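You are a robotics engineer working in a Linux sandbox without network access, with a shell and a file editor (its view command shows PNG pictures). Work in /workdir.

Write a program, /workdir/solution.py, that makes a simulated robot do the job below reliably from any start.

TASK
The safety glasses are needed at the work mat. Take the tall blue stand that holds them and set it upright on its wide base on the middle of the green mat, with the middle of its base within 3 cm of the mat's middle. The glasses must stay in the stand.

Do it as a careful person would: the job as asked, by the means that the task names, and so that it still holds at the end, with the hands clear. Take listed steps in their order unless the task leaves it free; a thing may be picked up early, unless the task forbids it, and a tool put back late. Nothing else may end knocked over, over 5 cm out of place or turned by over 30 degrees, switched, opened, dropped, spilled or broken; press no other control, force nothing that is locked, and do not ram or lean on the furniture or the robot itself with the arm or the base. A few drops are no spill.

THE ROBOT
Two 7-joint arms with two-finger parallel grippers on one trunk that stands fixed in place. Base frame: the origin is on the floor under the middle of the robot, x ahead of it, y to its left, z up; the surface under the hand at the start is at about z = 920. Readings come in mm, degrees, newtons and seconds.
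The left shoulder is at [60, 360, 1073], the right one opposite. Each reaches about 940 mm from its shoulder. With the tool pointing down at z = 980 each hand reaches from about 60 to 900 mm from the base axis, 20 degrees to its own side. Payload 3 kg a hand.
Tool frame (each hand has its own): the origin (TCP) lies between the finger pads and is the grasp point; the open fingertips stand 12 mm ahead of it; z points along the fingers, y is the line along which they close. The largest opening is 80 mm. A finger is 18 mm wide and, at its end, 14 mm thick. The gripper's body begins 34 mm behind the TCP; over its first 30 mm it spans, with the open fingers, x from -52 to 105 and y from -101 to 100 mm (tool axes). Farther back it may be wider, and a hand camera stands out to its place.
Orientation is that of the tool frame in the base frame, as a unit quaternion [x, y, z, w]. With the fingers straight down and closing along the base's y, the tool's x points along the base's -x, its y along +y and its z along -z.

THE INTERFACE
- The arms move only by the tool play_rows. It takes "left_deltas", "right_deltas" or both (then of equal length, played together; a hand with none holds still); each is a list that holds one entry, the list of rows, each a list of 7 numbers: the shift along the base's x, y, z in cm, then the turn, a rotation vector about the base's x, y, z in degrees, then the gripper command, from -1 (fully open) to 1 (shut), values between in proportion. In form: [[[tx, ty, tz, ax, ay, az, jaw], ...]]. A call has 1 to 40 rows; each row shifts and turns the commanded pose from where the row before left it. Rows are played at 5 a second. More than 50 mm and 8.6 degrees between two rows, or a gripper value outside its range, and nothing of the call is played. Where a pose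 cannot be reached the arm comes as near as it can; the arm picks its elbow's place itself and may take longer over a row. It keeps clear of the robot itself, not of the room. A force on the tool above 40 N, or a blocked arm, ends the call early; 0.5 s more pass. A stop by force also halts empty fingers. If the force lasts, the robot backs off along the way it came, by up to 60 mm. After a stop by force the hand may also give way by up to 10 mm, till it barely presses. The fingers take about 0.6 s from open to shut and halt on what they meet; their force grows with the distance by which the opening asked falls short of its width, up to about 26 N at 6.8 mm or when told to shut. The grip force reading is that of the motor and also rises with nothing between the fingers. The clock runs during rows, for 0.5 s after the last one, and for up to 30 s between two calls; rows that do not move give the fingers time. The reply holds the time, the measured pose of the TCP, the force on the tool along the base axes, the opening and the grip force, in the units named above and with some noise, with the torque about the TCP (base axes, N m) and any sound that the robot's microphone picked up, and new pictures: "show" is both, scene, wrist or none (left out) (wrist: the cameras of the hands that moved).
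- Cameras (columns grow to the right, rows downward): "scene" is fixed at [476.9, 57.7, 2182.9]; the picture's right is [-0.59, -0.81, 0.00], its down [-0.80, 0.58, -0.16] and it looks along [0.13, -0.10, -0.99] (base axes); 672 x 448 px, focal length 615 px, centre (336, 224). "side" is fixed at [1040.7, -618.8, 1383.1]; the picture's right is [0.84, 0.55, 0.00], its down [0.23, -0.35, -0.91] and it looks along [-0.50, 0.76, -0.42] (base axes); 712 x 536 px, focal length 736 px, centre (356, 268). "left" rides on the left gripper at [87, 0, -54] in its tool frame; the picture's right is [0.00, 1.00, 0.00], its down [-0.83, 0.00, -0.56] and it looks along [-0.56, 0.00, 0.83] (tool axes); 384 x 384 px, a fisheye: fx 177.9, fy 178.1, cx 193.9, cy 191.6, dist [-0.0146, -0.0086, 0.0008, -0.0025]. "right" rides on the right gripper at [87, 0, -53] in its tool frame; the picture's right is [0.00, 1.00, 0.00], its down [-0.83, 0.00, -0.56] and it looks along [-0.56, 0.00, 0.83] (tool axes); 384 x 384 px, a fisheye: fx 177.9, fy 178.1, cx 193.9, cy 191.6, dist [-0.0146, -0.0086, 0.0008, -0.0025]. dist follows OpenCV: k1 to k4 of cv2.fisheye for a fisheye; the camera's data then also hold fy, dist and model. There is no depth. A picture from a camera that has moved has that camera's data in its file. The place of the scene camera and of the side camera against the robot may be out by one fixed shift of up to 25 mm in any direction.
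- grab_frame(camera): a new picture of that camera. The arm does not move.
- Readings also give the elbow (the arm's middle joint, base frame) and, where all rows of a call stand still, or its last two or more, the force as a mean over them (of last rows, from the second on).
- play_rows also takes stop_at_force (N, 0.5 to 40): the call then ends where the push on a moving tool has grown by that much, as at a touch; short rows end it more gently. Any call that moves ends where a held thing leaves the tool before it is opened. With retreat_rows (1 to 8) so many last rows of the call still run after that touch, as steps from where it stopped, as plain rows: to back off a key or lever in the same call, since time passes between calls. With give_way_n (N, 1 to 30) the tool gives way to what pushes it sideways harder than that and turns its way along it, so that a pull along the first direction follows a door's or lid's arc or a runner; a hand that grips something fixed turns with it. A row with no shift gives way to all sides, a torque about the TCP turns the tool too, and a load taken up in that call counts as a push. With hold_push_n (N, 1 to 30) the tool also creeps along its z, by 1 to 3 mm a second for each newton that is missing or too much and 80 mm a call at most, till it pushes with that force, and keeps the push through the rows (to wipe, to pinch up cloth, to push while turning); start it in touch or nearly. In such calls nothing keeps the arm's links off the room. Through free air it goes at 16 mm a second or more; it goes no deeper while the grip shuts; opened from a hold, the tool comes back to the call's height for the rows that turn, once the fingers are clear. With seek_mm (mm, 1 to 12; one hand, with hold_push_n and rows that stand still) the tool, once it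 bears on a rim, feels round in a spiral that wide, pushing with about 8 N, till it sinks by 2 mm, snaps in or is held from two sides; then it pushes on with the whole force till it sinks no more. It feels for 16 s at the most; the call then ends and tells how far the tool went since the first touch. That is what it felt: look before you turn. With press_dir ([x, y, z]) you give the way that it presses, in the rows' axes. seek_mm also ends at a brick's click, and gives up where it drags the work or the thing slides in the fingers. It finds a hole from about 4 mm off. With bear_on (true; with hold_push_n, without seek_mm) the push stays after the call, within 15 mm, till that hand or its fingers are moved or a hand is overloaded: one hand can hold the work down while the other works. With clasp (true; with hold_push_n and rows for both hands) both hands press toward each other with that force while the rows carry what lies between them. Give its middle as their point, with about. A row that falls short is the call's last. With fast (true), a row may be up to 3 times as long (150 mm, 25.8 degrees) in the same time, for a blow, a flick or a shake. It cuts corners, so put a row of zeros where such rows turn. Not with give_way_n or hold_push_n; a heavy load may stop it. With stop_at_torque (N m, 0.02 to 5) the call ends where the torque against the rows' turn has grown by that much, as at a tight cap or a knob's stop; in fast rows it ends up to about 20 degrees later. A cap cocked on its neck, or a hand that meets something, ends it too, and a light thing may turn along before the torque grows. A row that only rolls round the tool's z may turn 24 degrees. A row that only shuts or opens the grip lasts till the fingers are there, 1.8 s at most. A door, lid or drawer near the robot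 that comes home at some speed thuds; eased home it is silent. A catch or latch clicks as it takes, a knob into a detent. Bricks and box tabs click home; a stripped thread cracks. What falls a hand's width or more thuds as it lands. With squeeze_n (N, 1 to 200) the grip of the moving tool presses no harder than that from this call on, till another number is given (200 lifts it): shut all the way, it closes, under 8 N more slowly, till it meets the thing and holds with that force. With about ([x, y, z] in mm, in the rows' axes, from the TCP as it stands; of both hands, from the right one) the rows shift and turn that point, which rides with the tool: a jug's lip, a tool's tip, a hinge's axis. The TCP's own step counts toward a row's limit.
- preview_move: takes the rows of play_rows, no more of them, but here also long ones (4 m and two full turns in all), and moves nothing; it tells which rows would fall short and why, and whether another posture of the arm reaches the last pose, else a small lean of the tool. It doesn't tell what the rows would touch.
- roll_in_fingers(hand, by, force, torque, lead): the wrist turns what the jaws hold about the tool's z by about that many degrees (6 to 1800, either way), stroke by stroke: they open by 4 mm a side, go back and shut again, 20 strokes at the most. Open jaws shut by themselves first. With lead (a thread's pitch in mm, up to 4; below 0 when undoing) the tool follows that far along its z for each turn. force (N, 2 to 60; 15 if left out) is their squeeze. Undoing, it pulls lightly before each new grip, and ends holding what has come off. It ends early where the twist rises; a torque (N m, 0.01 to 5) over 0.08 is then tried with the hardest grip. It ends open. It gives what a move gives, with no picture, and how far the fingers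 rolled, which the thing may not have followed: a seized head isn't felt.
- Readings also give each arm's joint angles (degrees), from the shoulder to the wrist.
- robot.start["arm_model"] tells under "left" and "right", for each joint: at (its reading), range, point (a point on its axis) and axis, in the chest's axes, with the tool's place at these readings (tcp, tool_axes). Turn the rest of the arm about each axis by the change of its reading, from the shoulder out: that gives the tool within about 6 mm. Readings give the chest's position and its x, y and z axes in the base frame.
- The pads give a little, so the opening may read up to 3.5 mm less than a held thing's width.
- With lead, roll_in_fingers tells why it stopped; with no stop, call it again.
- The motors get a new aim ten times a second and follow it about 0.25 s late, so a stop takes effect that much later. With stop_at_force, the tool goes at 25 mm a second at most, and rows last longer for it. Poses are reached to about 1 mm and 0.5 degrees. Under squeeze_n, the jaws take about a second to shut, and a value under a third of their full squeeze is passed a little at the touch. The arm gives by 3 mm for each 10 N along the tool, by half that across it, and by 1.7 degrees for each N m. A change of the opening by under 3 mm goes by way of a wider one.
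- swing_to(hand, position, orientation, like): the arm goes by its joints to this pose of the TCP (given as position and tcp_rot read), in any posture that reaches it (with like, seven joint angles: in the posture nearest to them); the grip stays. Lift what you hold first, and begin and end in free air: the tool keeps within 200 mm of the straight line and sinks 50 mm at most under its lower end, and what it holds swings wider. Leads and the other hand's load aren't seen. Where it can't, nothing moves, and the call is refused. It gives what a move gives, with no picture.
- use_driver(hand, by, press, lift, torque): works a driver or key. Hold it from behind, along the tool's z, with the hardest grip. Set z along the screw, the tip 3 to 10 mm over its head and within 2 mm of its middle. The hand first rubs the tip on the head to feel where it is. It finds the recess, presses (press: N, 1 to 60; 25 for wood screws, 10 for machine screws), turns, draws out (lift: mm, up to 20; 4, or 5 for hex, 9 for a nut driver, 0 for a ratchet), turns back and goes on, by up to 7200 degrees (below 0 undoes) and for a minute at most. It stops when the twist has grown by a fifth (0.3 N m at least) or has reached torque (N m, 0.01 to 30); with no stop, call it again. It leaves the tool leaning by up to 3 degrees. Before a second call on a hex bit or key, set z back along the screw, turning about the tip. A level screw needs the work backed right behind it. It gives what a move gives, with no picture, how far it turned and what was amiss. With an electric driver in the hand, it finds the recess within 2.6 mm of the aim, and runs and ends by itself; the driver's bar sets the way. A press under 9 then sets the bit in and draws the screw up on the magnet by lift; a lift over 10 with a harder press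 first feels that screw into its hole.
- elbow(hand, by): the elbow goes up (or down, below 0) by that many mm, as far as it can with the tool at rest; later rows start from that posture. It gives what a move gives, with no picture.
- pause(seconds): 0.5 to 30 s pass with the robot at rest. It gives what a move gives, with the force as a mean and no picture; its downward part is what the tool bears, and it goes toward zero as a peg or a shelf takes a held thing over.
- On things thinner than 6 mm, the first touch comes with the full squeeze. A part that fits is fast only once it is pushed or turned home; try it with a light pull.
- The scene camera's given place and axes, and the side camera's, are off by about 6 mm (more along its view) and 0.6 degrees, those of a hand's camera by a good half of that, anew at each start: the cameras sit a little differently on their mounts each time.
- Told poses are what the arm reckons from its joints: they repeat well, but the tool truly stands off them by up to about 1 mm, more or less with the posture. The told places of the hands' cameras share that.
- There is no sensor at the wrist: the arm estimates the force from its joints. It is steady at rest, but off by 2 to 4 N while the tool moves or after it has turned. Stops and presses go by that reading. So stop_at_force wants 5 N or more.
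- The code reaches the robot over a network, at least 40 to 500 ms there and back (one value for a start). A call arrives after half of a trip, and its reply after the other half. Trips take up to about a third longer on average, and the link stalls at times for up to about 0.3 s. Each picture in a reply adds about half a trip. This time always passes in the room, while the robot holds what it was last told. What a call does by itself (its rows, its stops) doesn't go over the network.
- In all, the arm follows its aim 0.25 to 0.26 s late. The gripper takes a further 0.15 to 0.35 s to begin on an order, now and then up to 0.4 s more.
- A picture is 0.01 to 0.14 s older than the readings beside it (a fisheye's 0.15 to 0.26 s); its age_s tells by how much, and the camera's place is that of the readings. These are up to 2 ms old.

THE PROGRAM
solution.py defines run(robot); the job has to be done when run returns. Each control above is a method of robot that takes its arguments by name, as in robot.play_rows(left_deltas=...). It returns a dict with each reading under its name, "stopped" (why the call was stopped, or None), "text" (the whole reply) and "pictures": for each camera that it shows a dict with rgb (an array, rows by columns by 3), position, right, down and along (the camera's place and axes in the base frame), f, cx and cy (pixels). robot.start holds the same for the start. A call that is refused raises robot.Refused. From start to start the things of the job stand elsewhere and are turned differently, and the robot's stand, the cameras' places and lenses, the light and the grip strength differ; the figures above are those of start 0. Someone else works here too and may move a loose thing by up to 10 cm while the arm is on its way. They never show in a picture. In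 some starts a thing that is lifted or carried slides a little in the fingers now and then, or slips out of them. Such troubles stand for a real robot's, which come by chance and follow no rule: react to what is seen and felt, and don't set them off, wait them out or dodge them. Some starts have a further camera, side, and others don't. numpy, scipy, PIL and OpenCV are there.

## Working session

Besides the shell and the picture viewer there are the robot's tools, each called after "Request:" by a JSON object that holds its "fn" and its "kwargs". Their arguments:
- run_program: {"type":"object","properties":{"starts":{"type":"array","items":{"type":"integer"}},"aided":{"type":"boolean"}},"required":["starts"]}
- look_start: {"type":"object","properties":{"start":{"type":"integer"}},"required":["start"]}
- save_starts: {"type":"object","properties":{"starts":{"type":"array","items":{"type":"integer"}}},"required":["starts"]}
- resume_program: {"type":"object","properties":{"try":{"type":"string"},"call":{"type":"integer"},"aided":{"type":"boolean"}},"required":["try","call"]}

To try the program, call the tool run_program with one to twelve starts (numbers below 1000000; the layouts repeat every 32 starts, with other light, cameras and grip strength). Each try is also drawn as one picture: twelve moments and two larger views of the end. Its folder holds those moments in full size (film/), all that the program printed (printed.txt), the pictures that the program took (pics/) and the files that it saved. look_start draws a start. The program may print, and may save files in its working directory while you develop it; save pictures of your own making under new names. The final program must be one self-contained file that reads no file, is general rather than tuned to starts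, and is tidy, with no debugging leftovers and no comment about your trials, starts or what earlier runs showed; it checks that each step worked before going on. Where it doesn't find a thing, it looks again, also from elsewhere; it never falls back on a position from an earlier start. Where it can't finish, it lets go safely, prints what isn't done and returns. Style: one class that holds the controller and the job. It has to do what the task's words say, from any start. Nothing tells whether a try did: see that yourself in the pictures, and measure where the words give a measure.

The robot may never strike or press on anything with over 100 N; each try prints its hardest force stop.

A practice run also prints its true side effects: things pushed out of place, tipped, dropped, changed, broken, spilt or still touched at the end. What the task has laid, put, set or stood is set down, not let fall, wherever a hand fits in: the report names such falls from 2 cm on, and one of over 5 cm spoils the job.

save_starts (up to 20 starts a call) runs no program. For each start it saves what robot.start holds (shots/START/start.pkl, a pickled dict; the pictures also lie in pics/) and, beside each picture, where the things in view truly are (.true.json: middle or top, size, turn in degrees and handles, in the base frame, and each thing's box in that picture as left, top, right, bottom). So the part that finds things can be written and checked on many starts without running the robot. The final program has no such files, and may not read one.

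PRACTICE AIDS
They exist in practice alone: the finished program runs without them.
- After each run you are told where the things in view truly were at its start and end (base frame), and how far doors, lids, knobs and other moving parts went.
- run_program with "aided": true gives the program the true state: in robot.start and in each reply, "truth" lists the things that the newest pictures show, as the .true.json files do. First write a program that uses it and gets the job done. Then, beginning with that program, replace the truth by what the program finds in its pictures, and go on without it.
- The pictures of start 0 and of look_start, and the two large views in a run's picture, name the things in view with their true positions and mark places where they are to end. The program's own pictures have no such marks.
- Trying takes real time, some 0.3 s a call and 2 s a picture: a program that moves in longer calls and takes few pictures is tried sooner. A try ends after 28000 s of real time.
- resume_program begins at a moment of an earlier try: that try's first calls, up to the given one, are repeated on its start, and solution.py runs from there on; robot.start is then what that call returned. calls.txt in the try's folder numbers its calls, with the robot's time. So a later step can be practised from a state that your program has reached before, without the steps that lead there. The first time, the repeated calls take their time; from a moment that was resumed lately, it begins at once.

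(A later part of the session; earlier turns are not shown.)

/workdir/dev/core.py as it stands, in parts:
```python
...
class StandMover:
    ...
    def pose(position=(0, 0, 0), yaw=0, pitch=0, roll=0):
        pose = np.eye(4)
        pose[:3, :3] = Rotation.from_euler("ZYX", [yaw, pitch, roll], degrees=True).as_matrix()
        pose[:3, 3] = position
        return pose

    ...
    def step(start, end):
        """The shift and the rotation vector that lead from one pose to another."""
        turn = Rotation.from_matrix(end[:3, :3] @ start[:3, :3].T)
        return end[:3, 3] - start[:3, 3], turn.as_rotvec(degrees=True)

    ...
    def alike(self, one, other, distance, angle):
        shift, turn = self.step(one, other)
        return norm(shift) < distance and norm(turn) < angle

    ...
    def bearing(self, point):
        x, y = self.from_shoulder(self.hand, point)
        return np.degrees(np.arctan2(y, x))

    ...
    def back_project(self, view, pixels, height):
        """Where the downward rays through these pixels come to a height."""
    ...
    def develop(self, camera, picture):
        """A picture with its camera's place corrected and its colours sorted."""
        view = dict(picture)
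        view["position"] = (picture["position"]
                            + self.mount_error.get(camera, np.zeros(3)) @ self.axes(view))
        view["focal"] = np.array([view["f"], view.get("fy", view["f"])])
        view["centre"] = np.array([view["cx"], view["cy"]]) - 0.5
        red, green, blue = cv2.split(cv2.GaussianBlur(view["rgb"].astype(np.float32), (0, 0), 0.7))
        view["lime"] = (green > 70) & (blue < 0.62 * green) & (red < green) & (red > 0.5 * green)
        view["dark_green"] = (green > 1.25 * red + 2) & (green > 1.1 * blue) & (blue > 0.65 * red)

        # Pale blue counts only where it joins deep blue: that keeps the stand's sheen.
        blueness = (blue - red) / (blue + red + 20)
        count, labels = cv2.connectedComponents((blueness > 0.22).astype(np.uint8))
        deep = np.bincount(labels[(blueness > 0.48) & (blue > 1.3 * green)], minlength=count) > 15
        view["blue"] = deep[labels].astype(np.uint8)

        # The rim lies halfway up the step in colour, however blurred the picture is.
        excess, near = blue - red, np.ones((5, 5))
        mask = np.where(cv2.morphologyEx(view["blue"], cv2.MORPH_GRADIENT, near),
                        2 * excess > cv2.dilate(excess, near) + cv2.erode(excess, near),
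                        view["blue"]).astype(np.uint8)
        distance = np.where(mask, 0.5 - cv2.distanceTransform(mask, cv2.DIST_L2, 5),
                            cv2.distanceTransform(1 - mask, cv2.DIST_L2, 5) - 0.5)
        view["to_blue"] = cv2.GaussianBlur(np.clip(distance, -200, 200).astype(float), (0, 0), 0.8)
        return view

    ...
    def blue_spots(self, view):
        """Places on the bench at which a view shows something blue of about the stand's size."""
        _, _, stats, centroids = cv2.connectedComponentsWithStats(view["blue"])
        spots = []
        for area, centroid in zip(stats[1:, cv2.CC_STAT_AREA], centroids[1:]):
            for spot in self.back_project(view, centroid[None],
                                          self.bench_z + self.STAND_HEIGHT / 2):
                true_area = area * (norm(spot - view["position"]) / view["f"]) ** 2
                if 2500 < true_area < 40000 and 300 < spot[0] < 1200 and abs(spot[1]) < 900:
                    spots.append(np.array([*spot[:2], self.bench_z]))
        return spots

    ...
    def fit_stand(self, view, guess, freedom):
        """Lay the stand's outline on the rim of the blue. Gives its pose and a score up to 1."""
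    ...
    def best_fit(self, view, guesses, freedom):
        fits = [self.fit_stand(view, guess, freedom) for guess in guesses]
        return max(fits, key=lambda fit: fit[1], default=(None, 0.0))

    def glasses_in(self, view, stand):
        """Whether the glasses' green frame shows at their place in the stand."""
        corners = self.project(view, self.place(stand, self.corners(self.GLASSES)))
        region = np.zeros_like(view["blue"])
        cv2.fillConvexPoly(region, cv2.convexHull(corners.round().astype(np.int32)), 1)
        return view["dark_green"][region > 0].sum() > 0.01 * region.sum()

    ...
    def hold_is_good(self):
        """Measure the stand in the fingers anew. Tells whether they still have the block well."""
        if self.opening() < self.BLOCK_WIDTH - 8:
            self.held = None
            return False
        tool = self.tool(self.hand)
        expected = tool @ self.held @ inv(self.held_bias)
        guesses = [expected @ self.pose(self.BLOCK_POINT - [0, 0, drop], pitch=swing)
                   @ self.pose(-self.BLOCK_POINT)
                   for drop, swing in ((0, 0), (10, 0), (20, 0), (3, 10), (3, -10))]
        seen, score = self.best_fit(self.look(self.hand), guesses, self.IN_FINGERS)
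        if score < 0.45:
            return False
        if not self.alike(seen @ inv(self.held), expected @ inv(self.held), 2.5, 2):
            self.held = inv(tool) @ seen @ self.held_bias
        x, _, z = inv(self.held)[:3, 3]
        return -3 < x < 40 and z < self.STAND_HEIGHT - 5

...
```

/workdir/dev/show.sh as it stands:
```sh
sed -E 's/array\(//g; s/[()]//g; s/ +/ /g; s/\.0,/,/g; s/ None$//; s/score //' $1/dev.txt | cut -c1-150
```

View /workdir/pics/b.png

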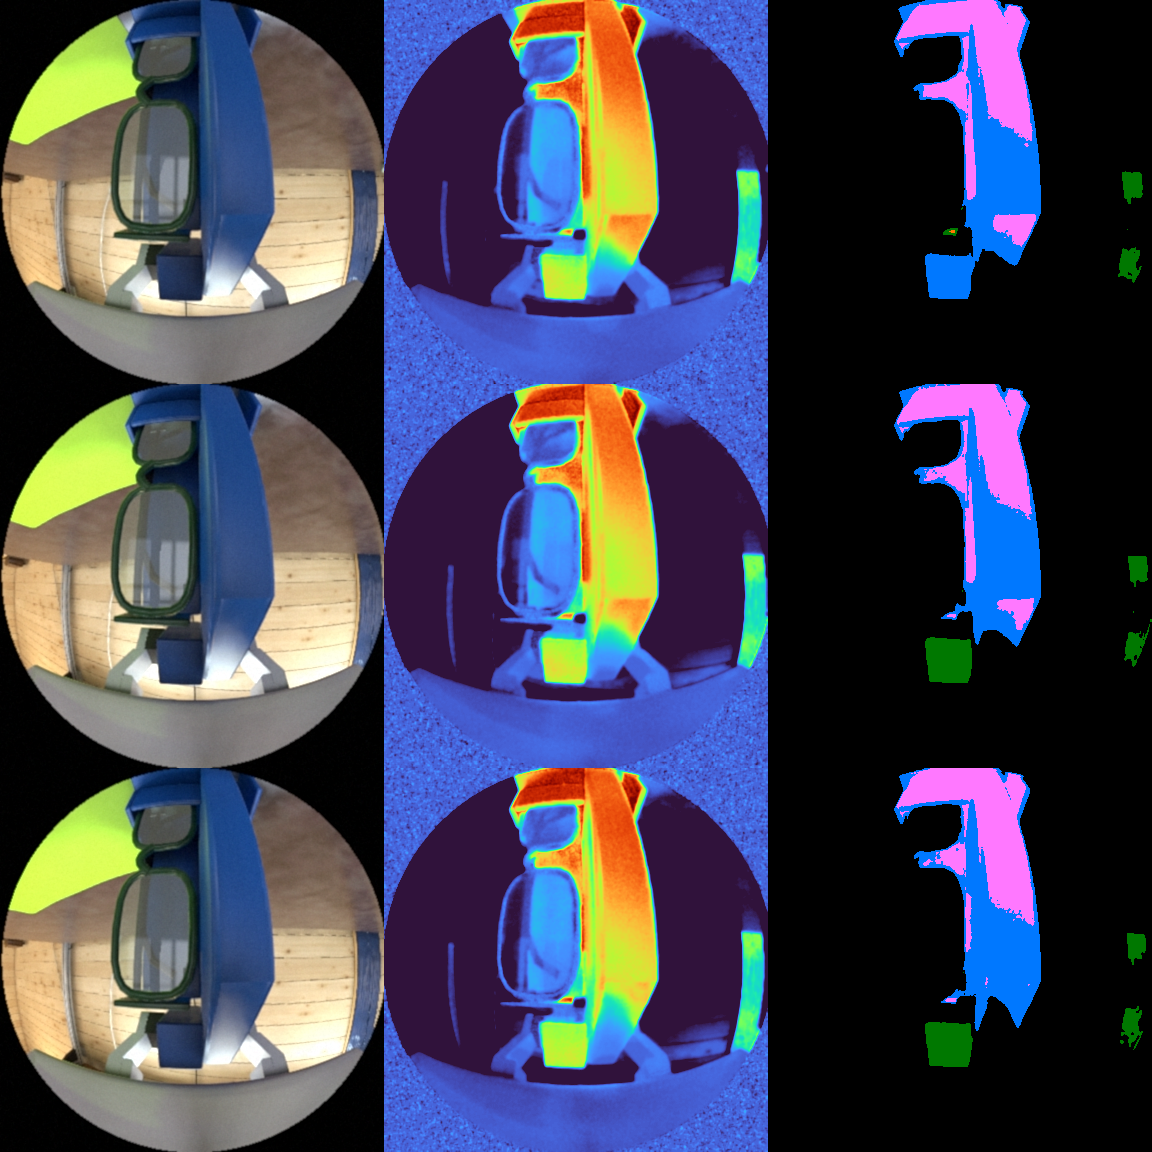

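```bash
cd /workdir && nproc && cat > dev/t7.py <<'E'
import sys,glob,pickle,os; sys.path.insert(0,'dev')
os.environ['OMP_NUM_THREADS']='1'; os.environ['OPENBLAS_NUM_THREADS']='1'
from core import *
from multiprocessing import Pool
np.set_printoptions(precision=2,suppress=True,linewidth=200)
class Rb: pass
rb=Rb(); rb.start=pickle.load(open('shots/0/start.pkl','rb')); m=StandMover(rb)
def dev(cam,p,mode):
    v=m.develop(cam,p)
    if mode==0: return v
    red, green, blue = cv2.split(cv2.GaussianBlur(v["rgb"].astype(np.float32), (0, 0), 0.7))
    bl=(blue-red)/(blue+red+20)
    th={1:.22,2:.22,3:.17,4:.14}[mode]
    pale=(bl>th).astype(np.uint8)
    if mode>=2:
        n,lab=cv2.connectedComponents(cv2.dilate(pale,np.ones((11,11))))
        deep=np.bincount(lab[(bl>.48)&(blue>1.3*green)],minlength=n)>15
        pale=pale&deep[lab]
    c=blue-red; k=np.ones((5,5))
    mask=np.where(cv2.morphologyEx(pale,cv2.MORPH_GRADIENT,k),2*c>cv2.dilate(c,k)+cv2.erode(c,k),pale).astype(np.uint8)
    d=np.where(mask, 0.5 - cv2.distanceTransform(mask, cv2.DIST_L2, 5),cv2.distanceTransform(1 - mask, cv2.DIST_L2, 5) - 0.5)
    v["to_blue"] = cv2.GaussianBlur(np.clip(d, -200, 200).astype(float), (0, 0), 0.8); return v
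def job(d):
    P=pickle.load(open(d+'/pics.pkl','rb')); out={}
    for mode in range(5):
        S=[];E=[];base=None
        for i,(cam,p,tr,st,me) in enumerate(P):
            if cam not in('left','right') or 'glasses stand' not in tr: continue
            if st[cam+'_width']>60:
                if min(st['left_width'],st['right_width'])>60: base=None
                continue
            m.state=st; m.mount_error=me; t=tr['glasses stand']
            if t['tilt']>1: continue
            T=m.pose(np.array(t['centre'])-[0,0,90],t['yaw']+90)
            v=dev(cam,p,mode)
            if base is None:
                q,sc=m.fit_stand(v,T,m.IN_FINGERS); base=inv(T)@q
            else:
                ex=T@base
                gs=[ex @ m.pose(m.BLOCK_POINT - [0, 0, drop], pitch=swing)@ m.pose(-m.BLOCK_POINT) for drop, swing in ((0, 0), (10, 0), (20, 0), (3, 10), (3, -10))]
                q,sc=m.best_fit(v,gs,m.IN_FINGERS)
                B=m.pose(m.BLOCK_POINT); s,r=m.step(ex@B,q@B); E.append((norm(s),norm(r)))
            S.append(sc)
        out[mode]=(np.min(S),np.mean(S),*np.max(E,0))
    return d,out
if __name__=='__main__':
    with Pool() as p:
        for d,o in p.imap(job,sys.argv[1:]): print(d[5:].ljust(12),*[np.array(v) for v in o.values()])
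E
time python3 dev/t7.py runs/00[5-7]_*
```

```text
2
005_start0   [0.79 0.81 1.56 1.23] [0.79 0.81 1.56 1.23] [0.79 0.81 1.56 1.23] [0.81 0.83 1.56 1.15] [0.83 0.84 1.73 1.2 ]
005_start18  [0.72 0.81 1.35 0.86] [0.79 0.82 1.8  1.16] [0.79 0.82 1.8  1.16] [0.81 0.83 1.57 1.08] [0.81 0.84 1.67 1.3 ]
006_start10  [0.78 0.81 1.29 0.59] [0.78 0.81 1.29 0.59] [0.78 0.81 1.29 0.59] [0.8  0.82 1.3  0.59] [0.81 0.84 1.31 0.6 ]
006_start13  [0.84 0.85 1.15 0.44] [0.84 0.85 1.15 0.45] [0.84 0.85 1.15 0.45] [0.84 0.87 1.18 0.45] [0.82 0.86 1.12 0.54]
006_start15  [0.78 0.82 1.51 0.75] [0.78 0.81 1.51 0.75] [0.78 0.82 1.51 0.75] [0.81 0.84 1.47 0.76] [0.81 0.84 1.39 0.72]
006_start16  [0.79 0.82 1.6  0.89] [0.79 0.82 1.6  0.89] [0.79 0.82 1.6  0.89] [0.8  0.83 1.59 0.9 ] [0.83 0.86 1.73 0.7 ]
006_start17  [0.67 0.76 1.14 1.01] [0.69 0.77 1.18 1.01] [0.69 0.77 1.18 1.01] [0.7  0.79 1.13 0.97] [0.73 0.82 1.1  0.77]
006_start19  [0.72 0.77 1.5  0.97] [0.72 0.77 1.5  0.97] [0.72 0.77 1.5  0.97] [0.75 0.8  1.44 0.89] [0.77 0.81 1.51 0.9 ]
006_start40  [0.78 0.83 1.83 0.95] [0.78 0.83 1.83 0.95] [0.78 0.83 1.83 0.95] [0.8  0.86 1.74 0.83] [0.81 0.87 1.89 0.75]
006_start43  [0.79 0.84 1.66 0.67] [0.79 0.84 1.66 0.67] [0.79 0.84 1.66 0.67] [0.81 0.86 1.68 0.62] [0.84 0.88 1.73 0.48]
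006_start44  [0.67 0.7  1.44 0.5 ] [0.67 0.7  1.44 0.5 ] [0.67 0.7  1.44 0.5 ] [0.7  0.73 1.41 0.65] [0.66 0.75 4.47 4.66]
006_start46  [0.77 0.82 1.09 0.7 ] [0.77 0.82 1.09 0.7 ] [0.77 0.82 1.09 0.7 ] [0.8  0.84 1.08 0.72] [0.81 0.85 1.05 0.65]
007_start33  [0.77 0.81 1.95 0.59] [0.78 0.81 2.22 0.58] [0.77 0.81 1.95 0.57] [0.79 0.84 2.19 0.56] [0.8  0.86 2.18 0.55]
007_start34  [0.74 0.83 1.05 1.06] [0.81 0.84 1.05 1.3 ] [0.81 0.84 1.05 1.3 ] [0.83 0.85 1.04 1.33] [0.84 0.86 0.92 1.16]
007_start35  [ 0.56  0.76 11.56  3.64] [0.73 0.77 1.47 0.64] [0.73 0.77 1.47 0.64] [0.76 0.79 1.46 0.64] [0.77 0.8  1.41 0.66]
007_start36  [0.66 0.79 1.85 0.64] [0.77 0.8  1.85 0.67] [0.7  0.79 1.85 0.64] [0.78 0.82 1.86 0.86] [0.79 0.83 1.89 0.88]
007_start37  [0.8  0.81 1.57 0.51] [0.8  0.81 1.57 0.51] [0.8  0.81 1.57 0.51] [0.82 0.84 1.49 0.45] [0.82 0.84 1.47 0.55]
007_start41  [0.72 0.8  1.32 0.87] [0.72 0.8  1.32 0.87] [0.72 0.8  1.32 0.87] [0.77 0.83 1.3  0.83] [0.79 0.84 1.34 0.75]
007_start75  [0.93 0.94 1.07 0.61] [0.93 0.94 1.07 0.61] [0.93 0.94 1.07 0.61] [0.93 0.94 1.11 0.62] [0.93 0.94 1.11 0.61]
real	4m37.961s
user	9m2.049s
sys	0m2.105s
```

```bash
cd /workdir && cat > dev/t8.py <<'E'
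import sys,glob,pickle,os,json; sys.path.insert(0,'dev')
from core import *
np.set_printoptions(precision=0,suppress=True,linewidth=200)
class Rb: pass
rb=Rb(); rb.start=pickle.load(open('shots/0/start.pkl','rb')); m=StandMover(rb)
def spots(v,th):
    red, green, blue = cv2.split(cv2.GaussianBlur(v["rgb"].astype(np.float32), (0, 0), 0.7))
    bl=(blue-red)/(blue+red+20)
    n,lab=cv2.connectedComponents((bl>.2).astype(np.uint8)); deep=(bl>th)&(blue>1.3*green)
    out=[]
    for l in np.flatnonzero(np.bincount(lab[deep],minlength=n)>15):
        px=np.argwhere(deep&(lab==l))[:,::-1]
        for s in m.back_project(v,px.mean(0)[None],1010):
            a=len(px)*(norm(s-v['position'])/v['f'])**2
            if 300<s[0]<1200 and abs(s[1])<900: out.append((s,a))
    return out
items=[]
for s in range(20):
    st=pickle.load(open(f'shots/{s}/start.pkl','rb'))
    tr=json.load(open(glob.glob(f'shots/{s}/pics/*scene.true.json')[0]))
    tr=tr if isinstance(tr,list) else [x for v in tr.values() if isinstance(v,list) for x in v]
    c=[t for t in tr if isinstance(t,dict) and 'stand' in t.get('name','')]
    if not c: print('no truth',s); continue
    for cam,p in st['pictures'].items(): items.append((f's{s}',cam,p,np.array(c[0]['centre'])))
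for d in sorted(glob.glob('runs/00[5-7]_*')):
    for i,(cam,p,tr,st,me) in enumerate(pickle.load(open(d+'/pics.pkl','rb'))):
        if 'glasses stand' in tr and min(st['left_width'],st['right_width'])>60:
            c=np.array(tr['glasses stand']['centre'])
            if norm(c-p['position'])>200: items.append((f'{d[5:]}:{i}',cam,p,c))
for th in (.48,.42):
  R={}
  for tag,cam,p,c in items:
    v=m.develop(cam,p); key=cam if cam in('scene','side') else ('near' if norm(c-p['position'])<330 else 'far')
    old=[norm(s[:2]-c[:2]) for s in m.blue_spots(v)]
    new=[(norm(s[:2]-c[:2]),a) for s,a in spots(v,th)]
    R.setdefault(key,[]).append((tag,old,new))
  for k,L in R.items():
    og=[min(o) for _,o,_ in L if o and min(o)<120]; good=[max([x for x in n if x[0]<120],key=lambda x:x[1]) for _,_,n in L if n and min(n)[0]<120]
    print(th,k,len(L),'old found',len(og),np.percentile(og,[50,90,100]),'old false',sum(x>=120 for _,o,_ in L for x in o),'| new',len(good),np.percentile([g[0] for g in good],[50,90,100]),'area',np.percentile([g[1] for g in good],[0,5,20,50,100]),'false',np.array(sorted(x[1] for _,_,n in L for x in n if x[0]>=120))[-8:])
E
time python3 dev/t8.py
```

```text
0.48 scene 42 old found 42 [16. 29. 42.] old false 0 | new 42 [16. 31. 39.] area [  713.  3118.  4721.  6036. 12421.] false []
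0.48 far 148 old found 145 [ 17.  52. 102.] old false 0 | new 146 [ 27.  60. 103.] area [ 2876.  3813.  6554. 10384. 13113.] false [1940.]
0.48 side 42 old found 42 [53. 71. 96.] old false 0 | new 40 [ 62.  91. 115.] area [ 3398.  5160.  9208. 12991. 16649.] false [  34.  110.  518.  520. 4699. 4801.]
0.48 near 213 old found 211 [12. 19. 56.] old false 0 | new 213 [ 39.  62. 105.] area [ 1639.  2446.  3203.  4279. 13217.] false []
0.42 scene 42 old found 42 [16. 29. 42.] old false 0 | new 42 [17. 32. 40.] area [  949.  4308.  5332.  7971. 13196.] false []
0.42 far 148 old found 145 [ 17.  52. 102.] old false 0 | new 147 [ 20.  49. 106.] area [ 2706.  4755.  7673. 11678. 15165.] false [59. 71.]
0.42 side 42 old found 42 [53. 71. 96.] old false 0 | new 42 [ 57.  89. 100.] area [ 5906.  8390. 10356. 13563. 17899.] false [ 10.  38. 120. 570. 572.]
0.42 near 213 old found 211 [12. 19. 56.] old false 0 | new 213 [21. 46. 87.] area [ 2376.  3491.  4743.  6226. 14252.] false []
real	0m12.823s
user	0m12.589s
sys	0m1.350s
```

```bash
cd /workdir && sed -i 's/for th in (.48,.42):/for th in (.38,.34,.3):/; s/deep=(bl>th)&(blue>1.3\*green)/deep=(bl>.48)\&(blue>1.3*green)/; s/px=np.argwhere(deep&(lab==l))/px=np.argwhere((bl>th)\&(lab==l))/' dev/t8.py && cat >> dev/t8.py <<'E'
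    print('    old miss',[t for t,o,n in L if not(o and min(o)<120)],'new miss',[t for t,o,n in L if not(n and min(n)[0]<120)], 'new worst',sorted((round(min(n)[0]),t) for t,o,n in L if n)[-3:])
E
python3 dev/t8.py
```

```text
0.38 scene 42 old found 42 [16. 29. 42.] old false 0 | new 42 [18. 29. 43.] area [ 1137.  5224.  7036.  8684. 14217.] false []
    old miss [] new miss [] new worst [(35, '007_start41:16'), (39, '007_start34:0'), (43, '007_start33:0')]
0.38 far 148 old found 145 [ 17.  52. 102.] old false 0 | new 147 [ 17.  47. 103.] area [ 3440.  5846.  8564. 12969. 16650.] false []
    old miss ['006_start17:4', '006_start17:9', '007_start75:2'] new miss ['007_start75:2'] new worst [(89, '006_start40:2'), (93, 's11'), (103, 's9')]
0.38 side 42 old found 42 [53. 71. 96.] old false 0 | new 42 [ 56.  85. 100.] area [ 7691.  9585. 11034. 13841. 18153.] false [ 42. 123. 603. 605.]
    old miss [] new miss [] new worst [(86, '007_start75:3'), (90, 's8'), (100, '006_start40:3')]
0.38 near 213 old found 211 [12. 19. 56.] old false 0 | new 213 [16. 32. 80.] area [ 3059.  4300.  5940.  7092. 14792.] false []
    old miss ['007_start41:15', '007_start41:18'] new miss [] new worst [(63, '007_start75:47'), (66, '006_start44:22'), (80, '007_start75:16')]
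0.34 scene 42 old found 42 [16. 29. 42.] old false 0 | new 42 [17. 30. 44.] area [ 2496.  6849.  8493.  9153. 15106.] false []
    old miss [] new miss [] new worst [(34, '007_start41:16'), (40, '007_start34:0'), (44, '007_start33:0')]
0.34 far 148 old found 145 [ 17.  52. 102.] old false 0 | new 147 [ 16.  46. 103.] area [ 4692.  6849.  9223. 14200. 19631.] false []
    old miss ['006_start17:4', '006_start17:9', '007_start75:2'] new miss ['007_start75:2'] new worst [(66, '006_start40:2'), (92, 's11'), (103, 's9')]
0.34 side 42 old found 42 [53. 71. 96.] old false 0 | new 42 [56. 77. 98.] area [ 8788. 10279. 11701. 14064. 18346.] false [ 44. 128. 620. 622.]
    old miss [] new miss [] new worst [(85, '007_start75:3'), (92, 's8'), (98, '006_start40:3')]
0.34 near 213 old found 211 [12. 19. 56.] old false 0 | new 213 [14. 26. 76.] area [ 3739.  5526.  6657.  7704. 15557.] false []
    old miss ['007_start41:15', '007_start41:18'] new miss [] new worst [(57, '007_start75:46'), (58, '006_start44:22'), (76, '007_start75:16')]
0.3 scene 42 old found 42 [16. 29. 42.] old false 0 | new 42 [17. 29. 43.] area [ 2866.  7903.  9096.  9575. 16673.] false []
    old miss [] new miss [] new worst [(35, '007_start35:0'), (38, '007_start34:0'), (43, '007_start33:0')]
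0.3 far 148 old found 145 [ 17.  52. 102.] old false 0 | new 147 [ 17.  45. 102.] area [ 5193.  7363.  9690. 14879. 28270.] false []
    old miss ['006_start17:4', '006_start17:9', '007_start75:2'] new miss ['007_start75:2'] new worst [(96, '006_start17:9'), (97, '006_start17:4'), (102, 's9')]
0.3 side 42 old found 42 [53. 71. 96.] old false 0 | new 42 [55. 72. 97.] area [ 9845. 11385. 12357. 14269. 18493.] false [ 49. 133. 647. 647.]
    old miss [] new miss [] new worst [(84, '007_start75:3'), (90, 's8'), (97, '006_start40:3')]
0.3 near 213 old found 211 [12. 19. 56.] old false 0 | new 213 [13. 22. 70.] area [ 4229.  6148.  7317.  8151. 20728.] false []
    old miss ['007_start41:15', '007_start41:18'] new miss [] new worst [(55, '007_start75:46'), (55, '007_start75:47'), (70, '007_start75:16')]
```

```bash
cd /workdir && cp dev/core.py dev/core_v1.py && python3 - <<'E'
s=open('dev/core.py').read()
old=s[s.index("        # Pale blue counts only where it joins deep blue"):s.index("        distance = np.where(mask, 0.5")]
new='''        # The stand is pale where it shines, but unlike other bluish things partly deep blue.
        blueness = (blue - red) / (blue + red + 20)
        bluish = (blueness > 0.2).astype(np.uint8)
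        _, labels = cv2.connectedComponents(bluish)
        deep = np.bincount(labels[(blueness > 0.48) & (blue > 1.3 * green)]) > 15
        view["blue_patches"] = [np.argwhere((labels == label) & (blueness > 0.32))[:, ::-1]
                                for label in np.flatnonzero(deep)]

        # The rim lies halfway up the step in colour, however blurred the picture is.
        excess, near = blue - red, np.ones((5, 5))
        mask = np.where(cv2.morphologyEx(bluish, cv2.MORPH_GRADIENT, near),
                        2 * excess > cv2.dilate(excess, near) + cv2.erode(excess, near),
                        bluish).astype(np.uint8)
'''
s=s.replace(old,new)
old=s[s.index("        _, _, stats, centroids = cv2"):s.index("                    spots.append(np.array([*spot[:2]")]
new='''        spots = []
        for pixels in view["blue_patches"]:
            for spot in self.back_project(view, pixels.mean(0, keepdims=True),
                                          self.bench_z + self.STAND_HEIGHT / 2):
                area = len(pixels) * (norm(spot - view["position"]) / view["f"]) ** 2
                if 1800 < area < 40000 and 300 < spot[0] < 1200 and abs(spot[1]) < 900:
'''
s=s.replace(old,new)
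s=s.replace('region = np.zeros_like(view["blue"])','region = np.zeros(view["rgb"].shape[:2], np.uint8)')
s=s.replace('''        if score < 0.45:
            return False
        if not self.alike(seen @ inv(self.held)''','''        if score < 0.55:
            return False
        if not self.alike(seen @ inv(self.held)''')
open('dev/core.py','w').write(s)
E
grep -n '"blue"' dev/core.py; cat > dev/t9.py <<'E'
import sys,glob,pickle,os,re; sys.path.insert(0,'dev')
os.environ['OMP_NUM_THREADS']='1'; os.environ['OPENBLAS_NUM_THREADS']='1'
from core import *
from multiprocessing import Pool
np.set_printoptions(precision=2,suppress=True,linewidth=200)
class Rb: pass
rb=Rb(); rb.start=pickle.load(open('shots/0/start.pkl','rb')); m=StandMover(rb)
def job(d):
    P=pickle.load(open(d+'/pics.pkl','rb')); out=[]
    for x in re.finditer(r'(?m)^(\d+) best .*score (\S+)',open(d+'/dev.txt').read()):
        i=int(x[1]); cam,p,tr,st,me=P[i]
        if st[cam+'_width']<60: continue
        m.state=st; m.mount_error=me; m.hand=cam; t=tr['glasses stand']
        T=m.pose(np.array(t['centre'])-[0,0,90],t['yaw']+90); v=m.develop(cam,p)
        fits=[m.fit_stand(v,m.pose(s,m.bearing(s)+k),m.STANDING) for s in m.blue_spots(v) for k in range(0,360,24)]
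        good=[s for q,s in fits if m.alike(q,T,12,5)]; bad=[s for q,s in fits if not m.alike(q,T,12,5)]
        out.append((float(x[2]),max(good,default=0),len(good),max(bad,default=0)))
    out=np.array(out)
    return d,len(out),out.min(0)[:3],out[:,3].max(),(out[:,1]-out[:,3]).min()
if __name__=='__main__':
    with Pool() as p:
        for r in p.imap(job,sys.argv[1:]): print(r[0][5:],r[1],'old,new,n',r[2],'wrong %.2f margin %.2f'%r[3:])
E
time python3 dev/t9.py runs/00[5-7]_*
```

```text
005_start0 3 old,new,n [0.84 0.91 6.  ] wrong 0.73 margin 0.22
005_start18 5 old,new,n [0.85 0.9  6.  ] wrong 0.74 margin 0.17
006_start10 3 old,new,n [0.95 0.94 6.  ] wrong 0.72 margin 0.24
006_start13 3 old,new,n [0.91 0.91 6.  ] wrong 0.74 margin 0.20
006_start15 3 old,new,n [0.94 0.93 6.  ] wrong 0.74 margin 0.19
006_start16 3 old,new,n [0.94 0.94 6.  ] wrong 0.74 margin 0.20
006_start17 3 old,new,n [0.93 0.94 7.  ] wrong 0.74 margin 0.20
006_start19 3 old,new,n [0.96 0.95 6.  ] wrong 0.71 margin 0.25
006_start40 3 old,new,n [0.95 0.95 6.  ] wrong 0.75 margin 0.20
006_start43 3 old,new,n [0.96 0.96 6.  ] wrong 0.73 margin 0.23
006_start44 3 old,new,n [0.88 0.89 4.  ] wrong 0.68 margin 0.21
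006_start46 3 old,new,n [0.95 0.95 6.  ] wrong 0.72 margin 0.24
007_start33 4 old,new,n [0.93 0.93 3.  ] wrong 0.71 margin 0.25
007_start34 4 old,new,n [0.93 0.93 6.  ] wrong 0.81 margin 0.12
007_start35 5 old,new,n [0.83 0.83 6.  ] wrong 0.73 margin 0.12
007_start36 7 old,new,n [0.92 0.92 4.  ] wrong 0.78 margin 0.14
007_start37 3 old,new,n [0.92 0.   0.  ] wrong 0.99 margin -0.99
007_start41 5 old,new,n [0.   0.88 4.  ] wrong 0.72 margin 0.17
007_start75 4 old,new,n [0.93 0.93 6.  ] wrong 0.73 margin 0.23
real	0m36.257s
user	1m8.808s
sys	0m0.570s
```

```bash
cd /workdir && sh dev/show.sh runs/007_start37 | grep -E 'cal|best.* 80|fit.* 80' | head -20
```

```text
5 best t 5.6 0.99 [ 735. , 84. , 1009.8], [ 0., -0., 0.] [723, 93, 1010.0], 0, 0 80.0
8 fit t 13.5 0.97 [ 735.1, 84.1, 1010.1], [-0.2, 0. , -0. ] [723, 93, 1010.0], 0, 0 80.0
8 fit t 13.5 0.96 [ 736.8, 89.3, 1010.4], [-0.2, 0. , 0. ] [723, 93, 1010.0], 0, 0 80.0
8 fit t 13.5 0.97 [ 730.1, 80.2, 1009.8], [ 0.1, 0. , -0. ] [723, 93, 1010.0], 0, 0 80.0
cal {'left': [ 2.7, -1.3, -12.5]}
10 best t 13.5 0.98 [ 723.3, 91.3, 1009.8], [ 0.1, 0. , -0. ] [723, 93, 1010.0], 0, 0 80.0
11 fit t 18.1 0.88 [ 723.9, 92.4, 1010.7], [0.1, 0. , 0. ] [723, 93, 1010.0], 0, 0 80.0
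12 fit t 20.2 0.96 [ 723.9, 92.6, 1010.3], [-0.2, 0. , -0. ] [723, 93, 1010.0], 0, 0 80.0
13 fit t 22.1 0.96 [ 723.2, 92.9, 1010.2], [-0., 0., -0.] [723, 93, 1010.0], 0, 0 80.0
14 fit t 24.0 0.78 [ 723.5, 93.2, 1009.9], [ 0.3, -0. , -0. ] [723, 93, 1010.0], 0, 0 80.0
15 fit t 26.0 0.81 [ 723.8, 92.5, 1010.1], [-1., 0., -0.] [723, 93, 1010.0], 0, 0 80.0
36 best t 67.4 0.92 [ 584.5, -200.3, 1011.9], [-25.1, 0. , -0. ] [584, -199, 1012.0], -25, 0 80.0
```

```bash
cd /workdir && cat dev/core.py dev/wrap.py > solution.py && python3 -c "import ast;ast.parse(open('solution.py').read())" && python3 -c "print([(s,s%32) for s in (35,3200,3201,3202,3204,3205,3206,3207,3208,3209,3212,3214)])"
```

```text
[(35, 3), (3200, 0), (3201, 1), (3202, 2), (3204, 4), (3205, 5), (3206, 6), (3207, 7), (3208, 8), (3209, 9), (3212, 12), (3214, 14)]
```

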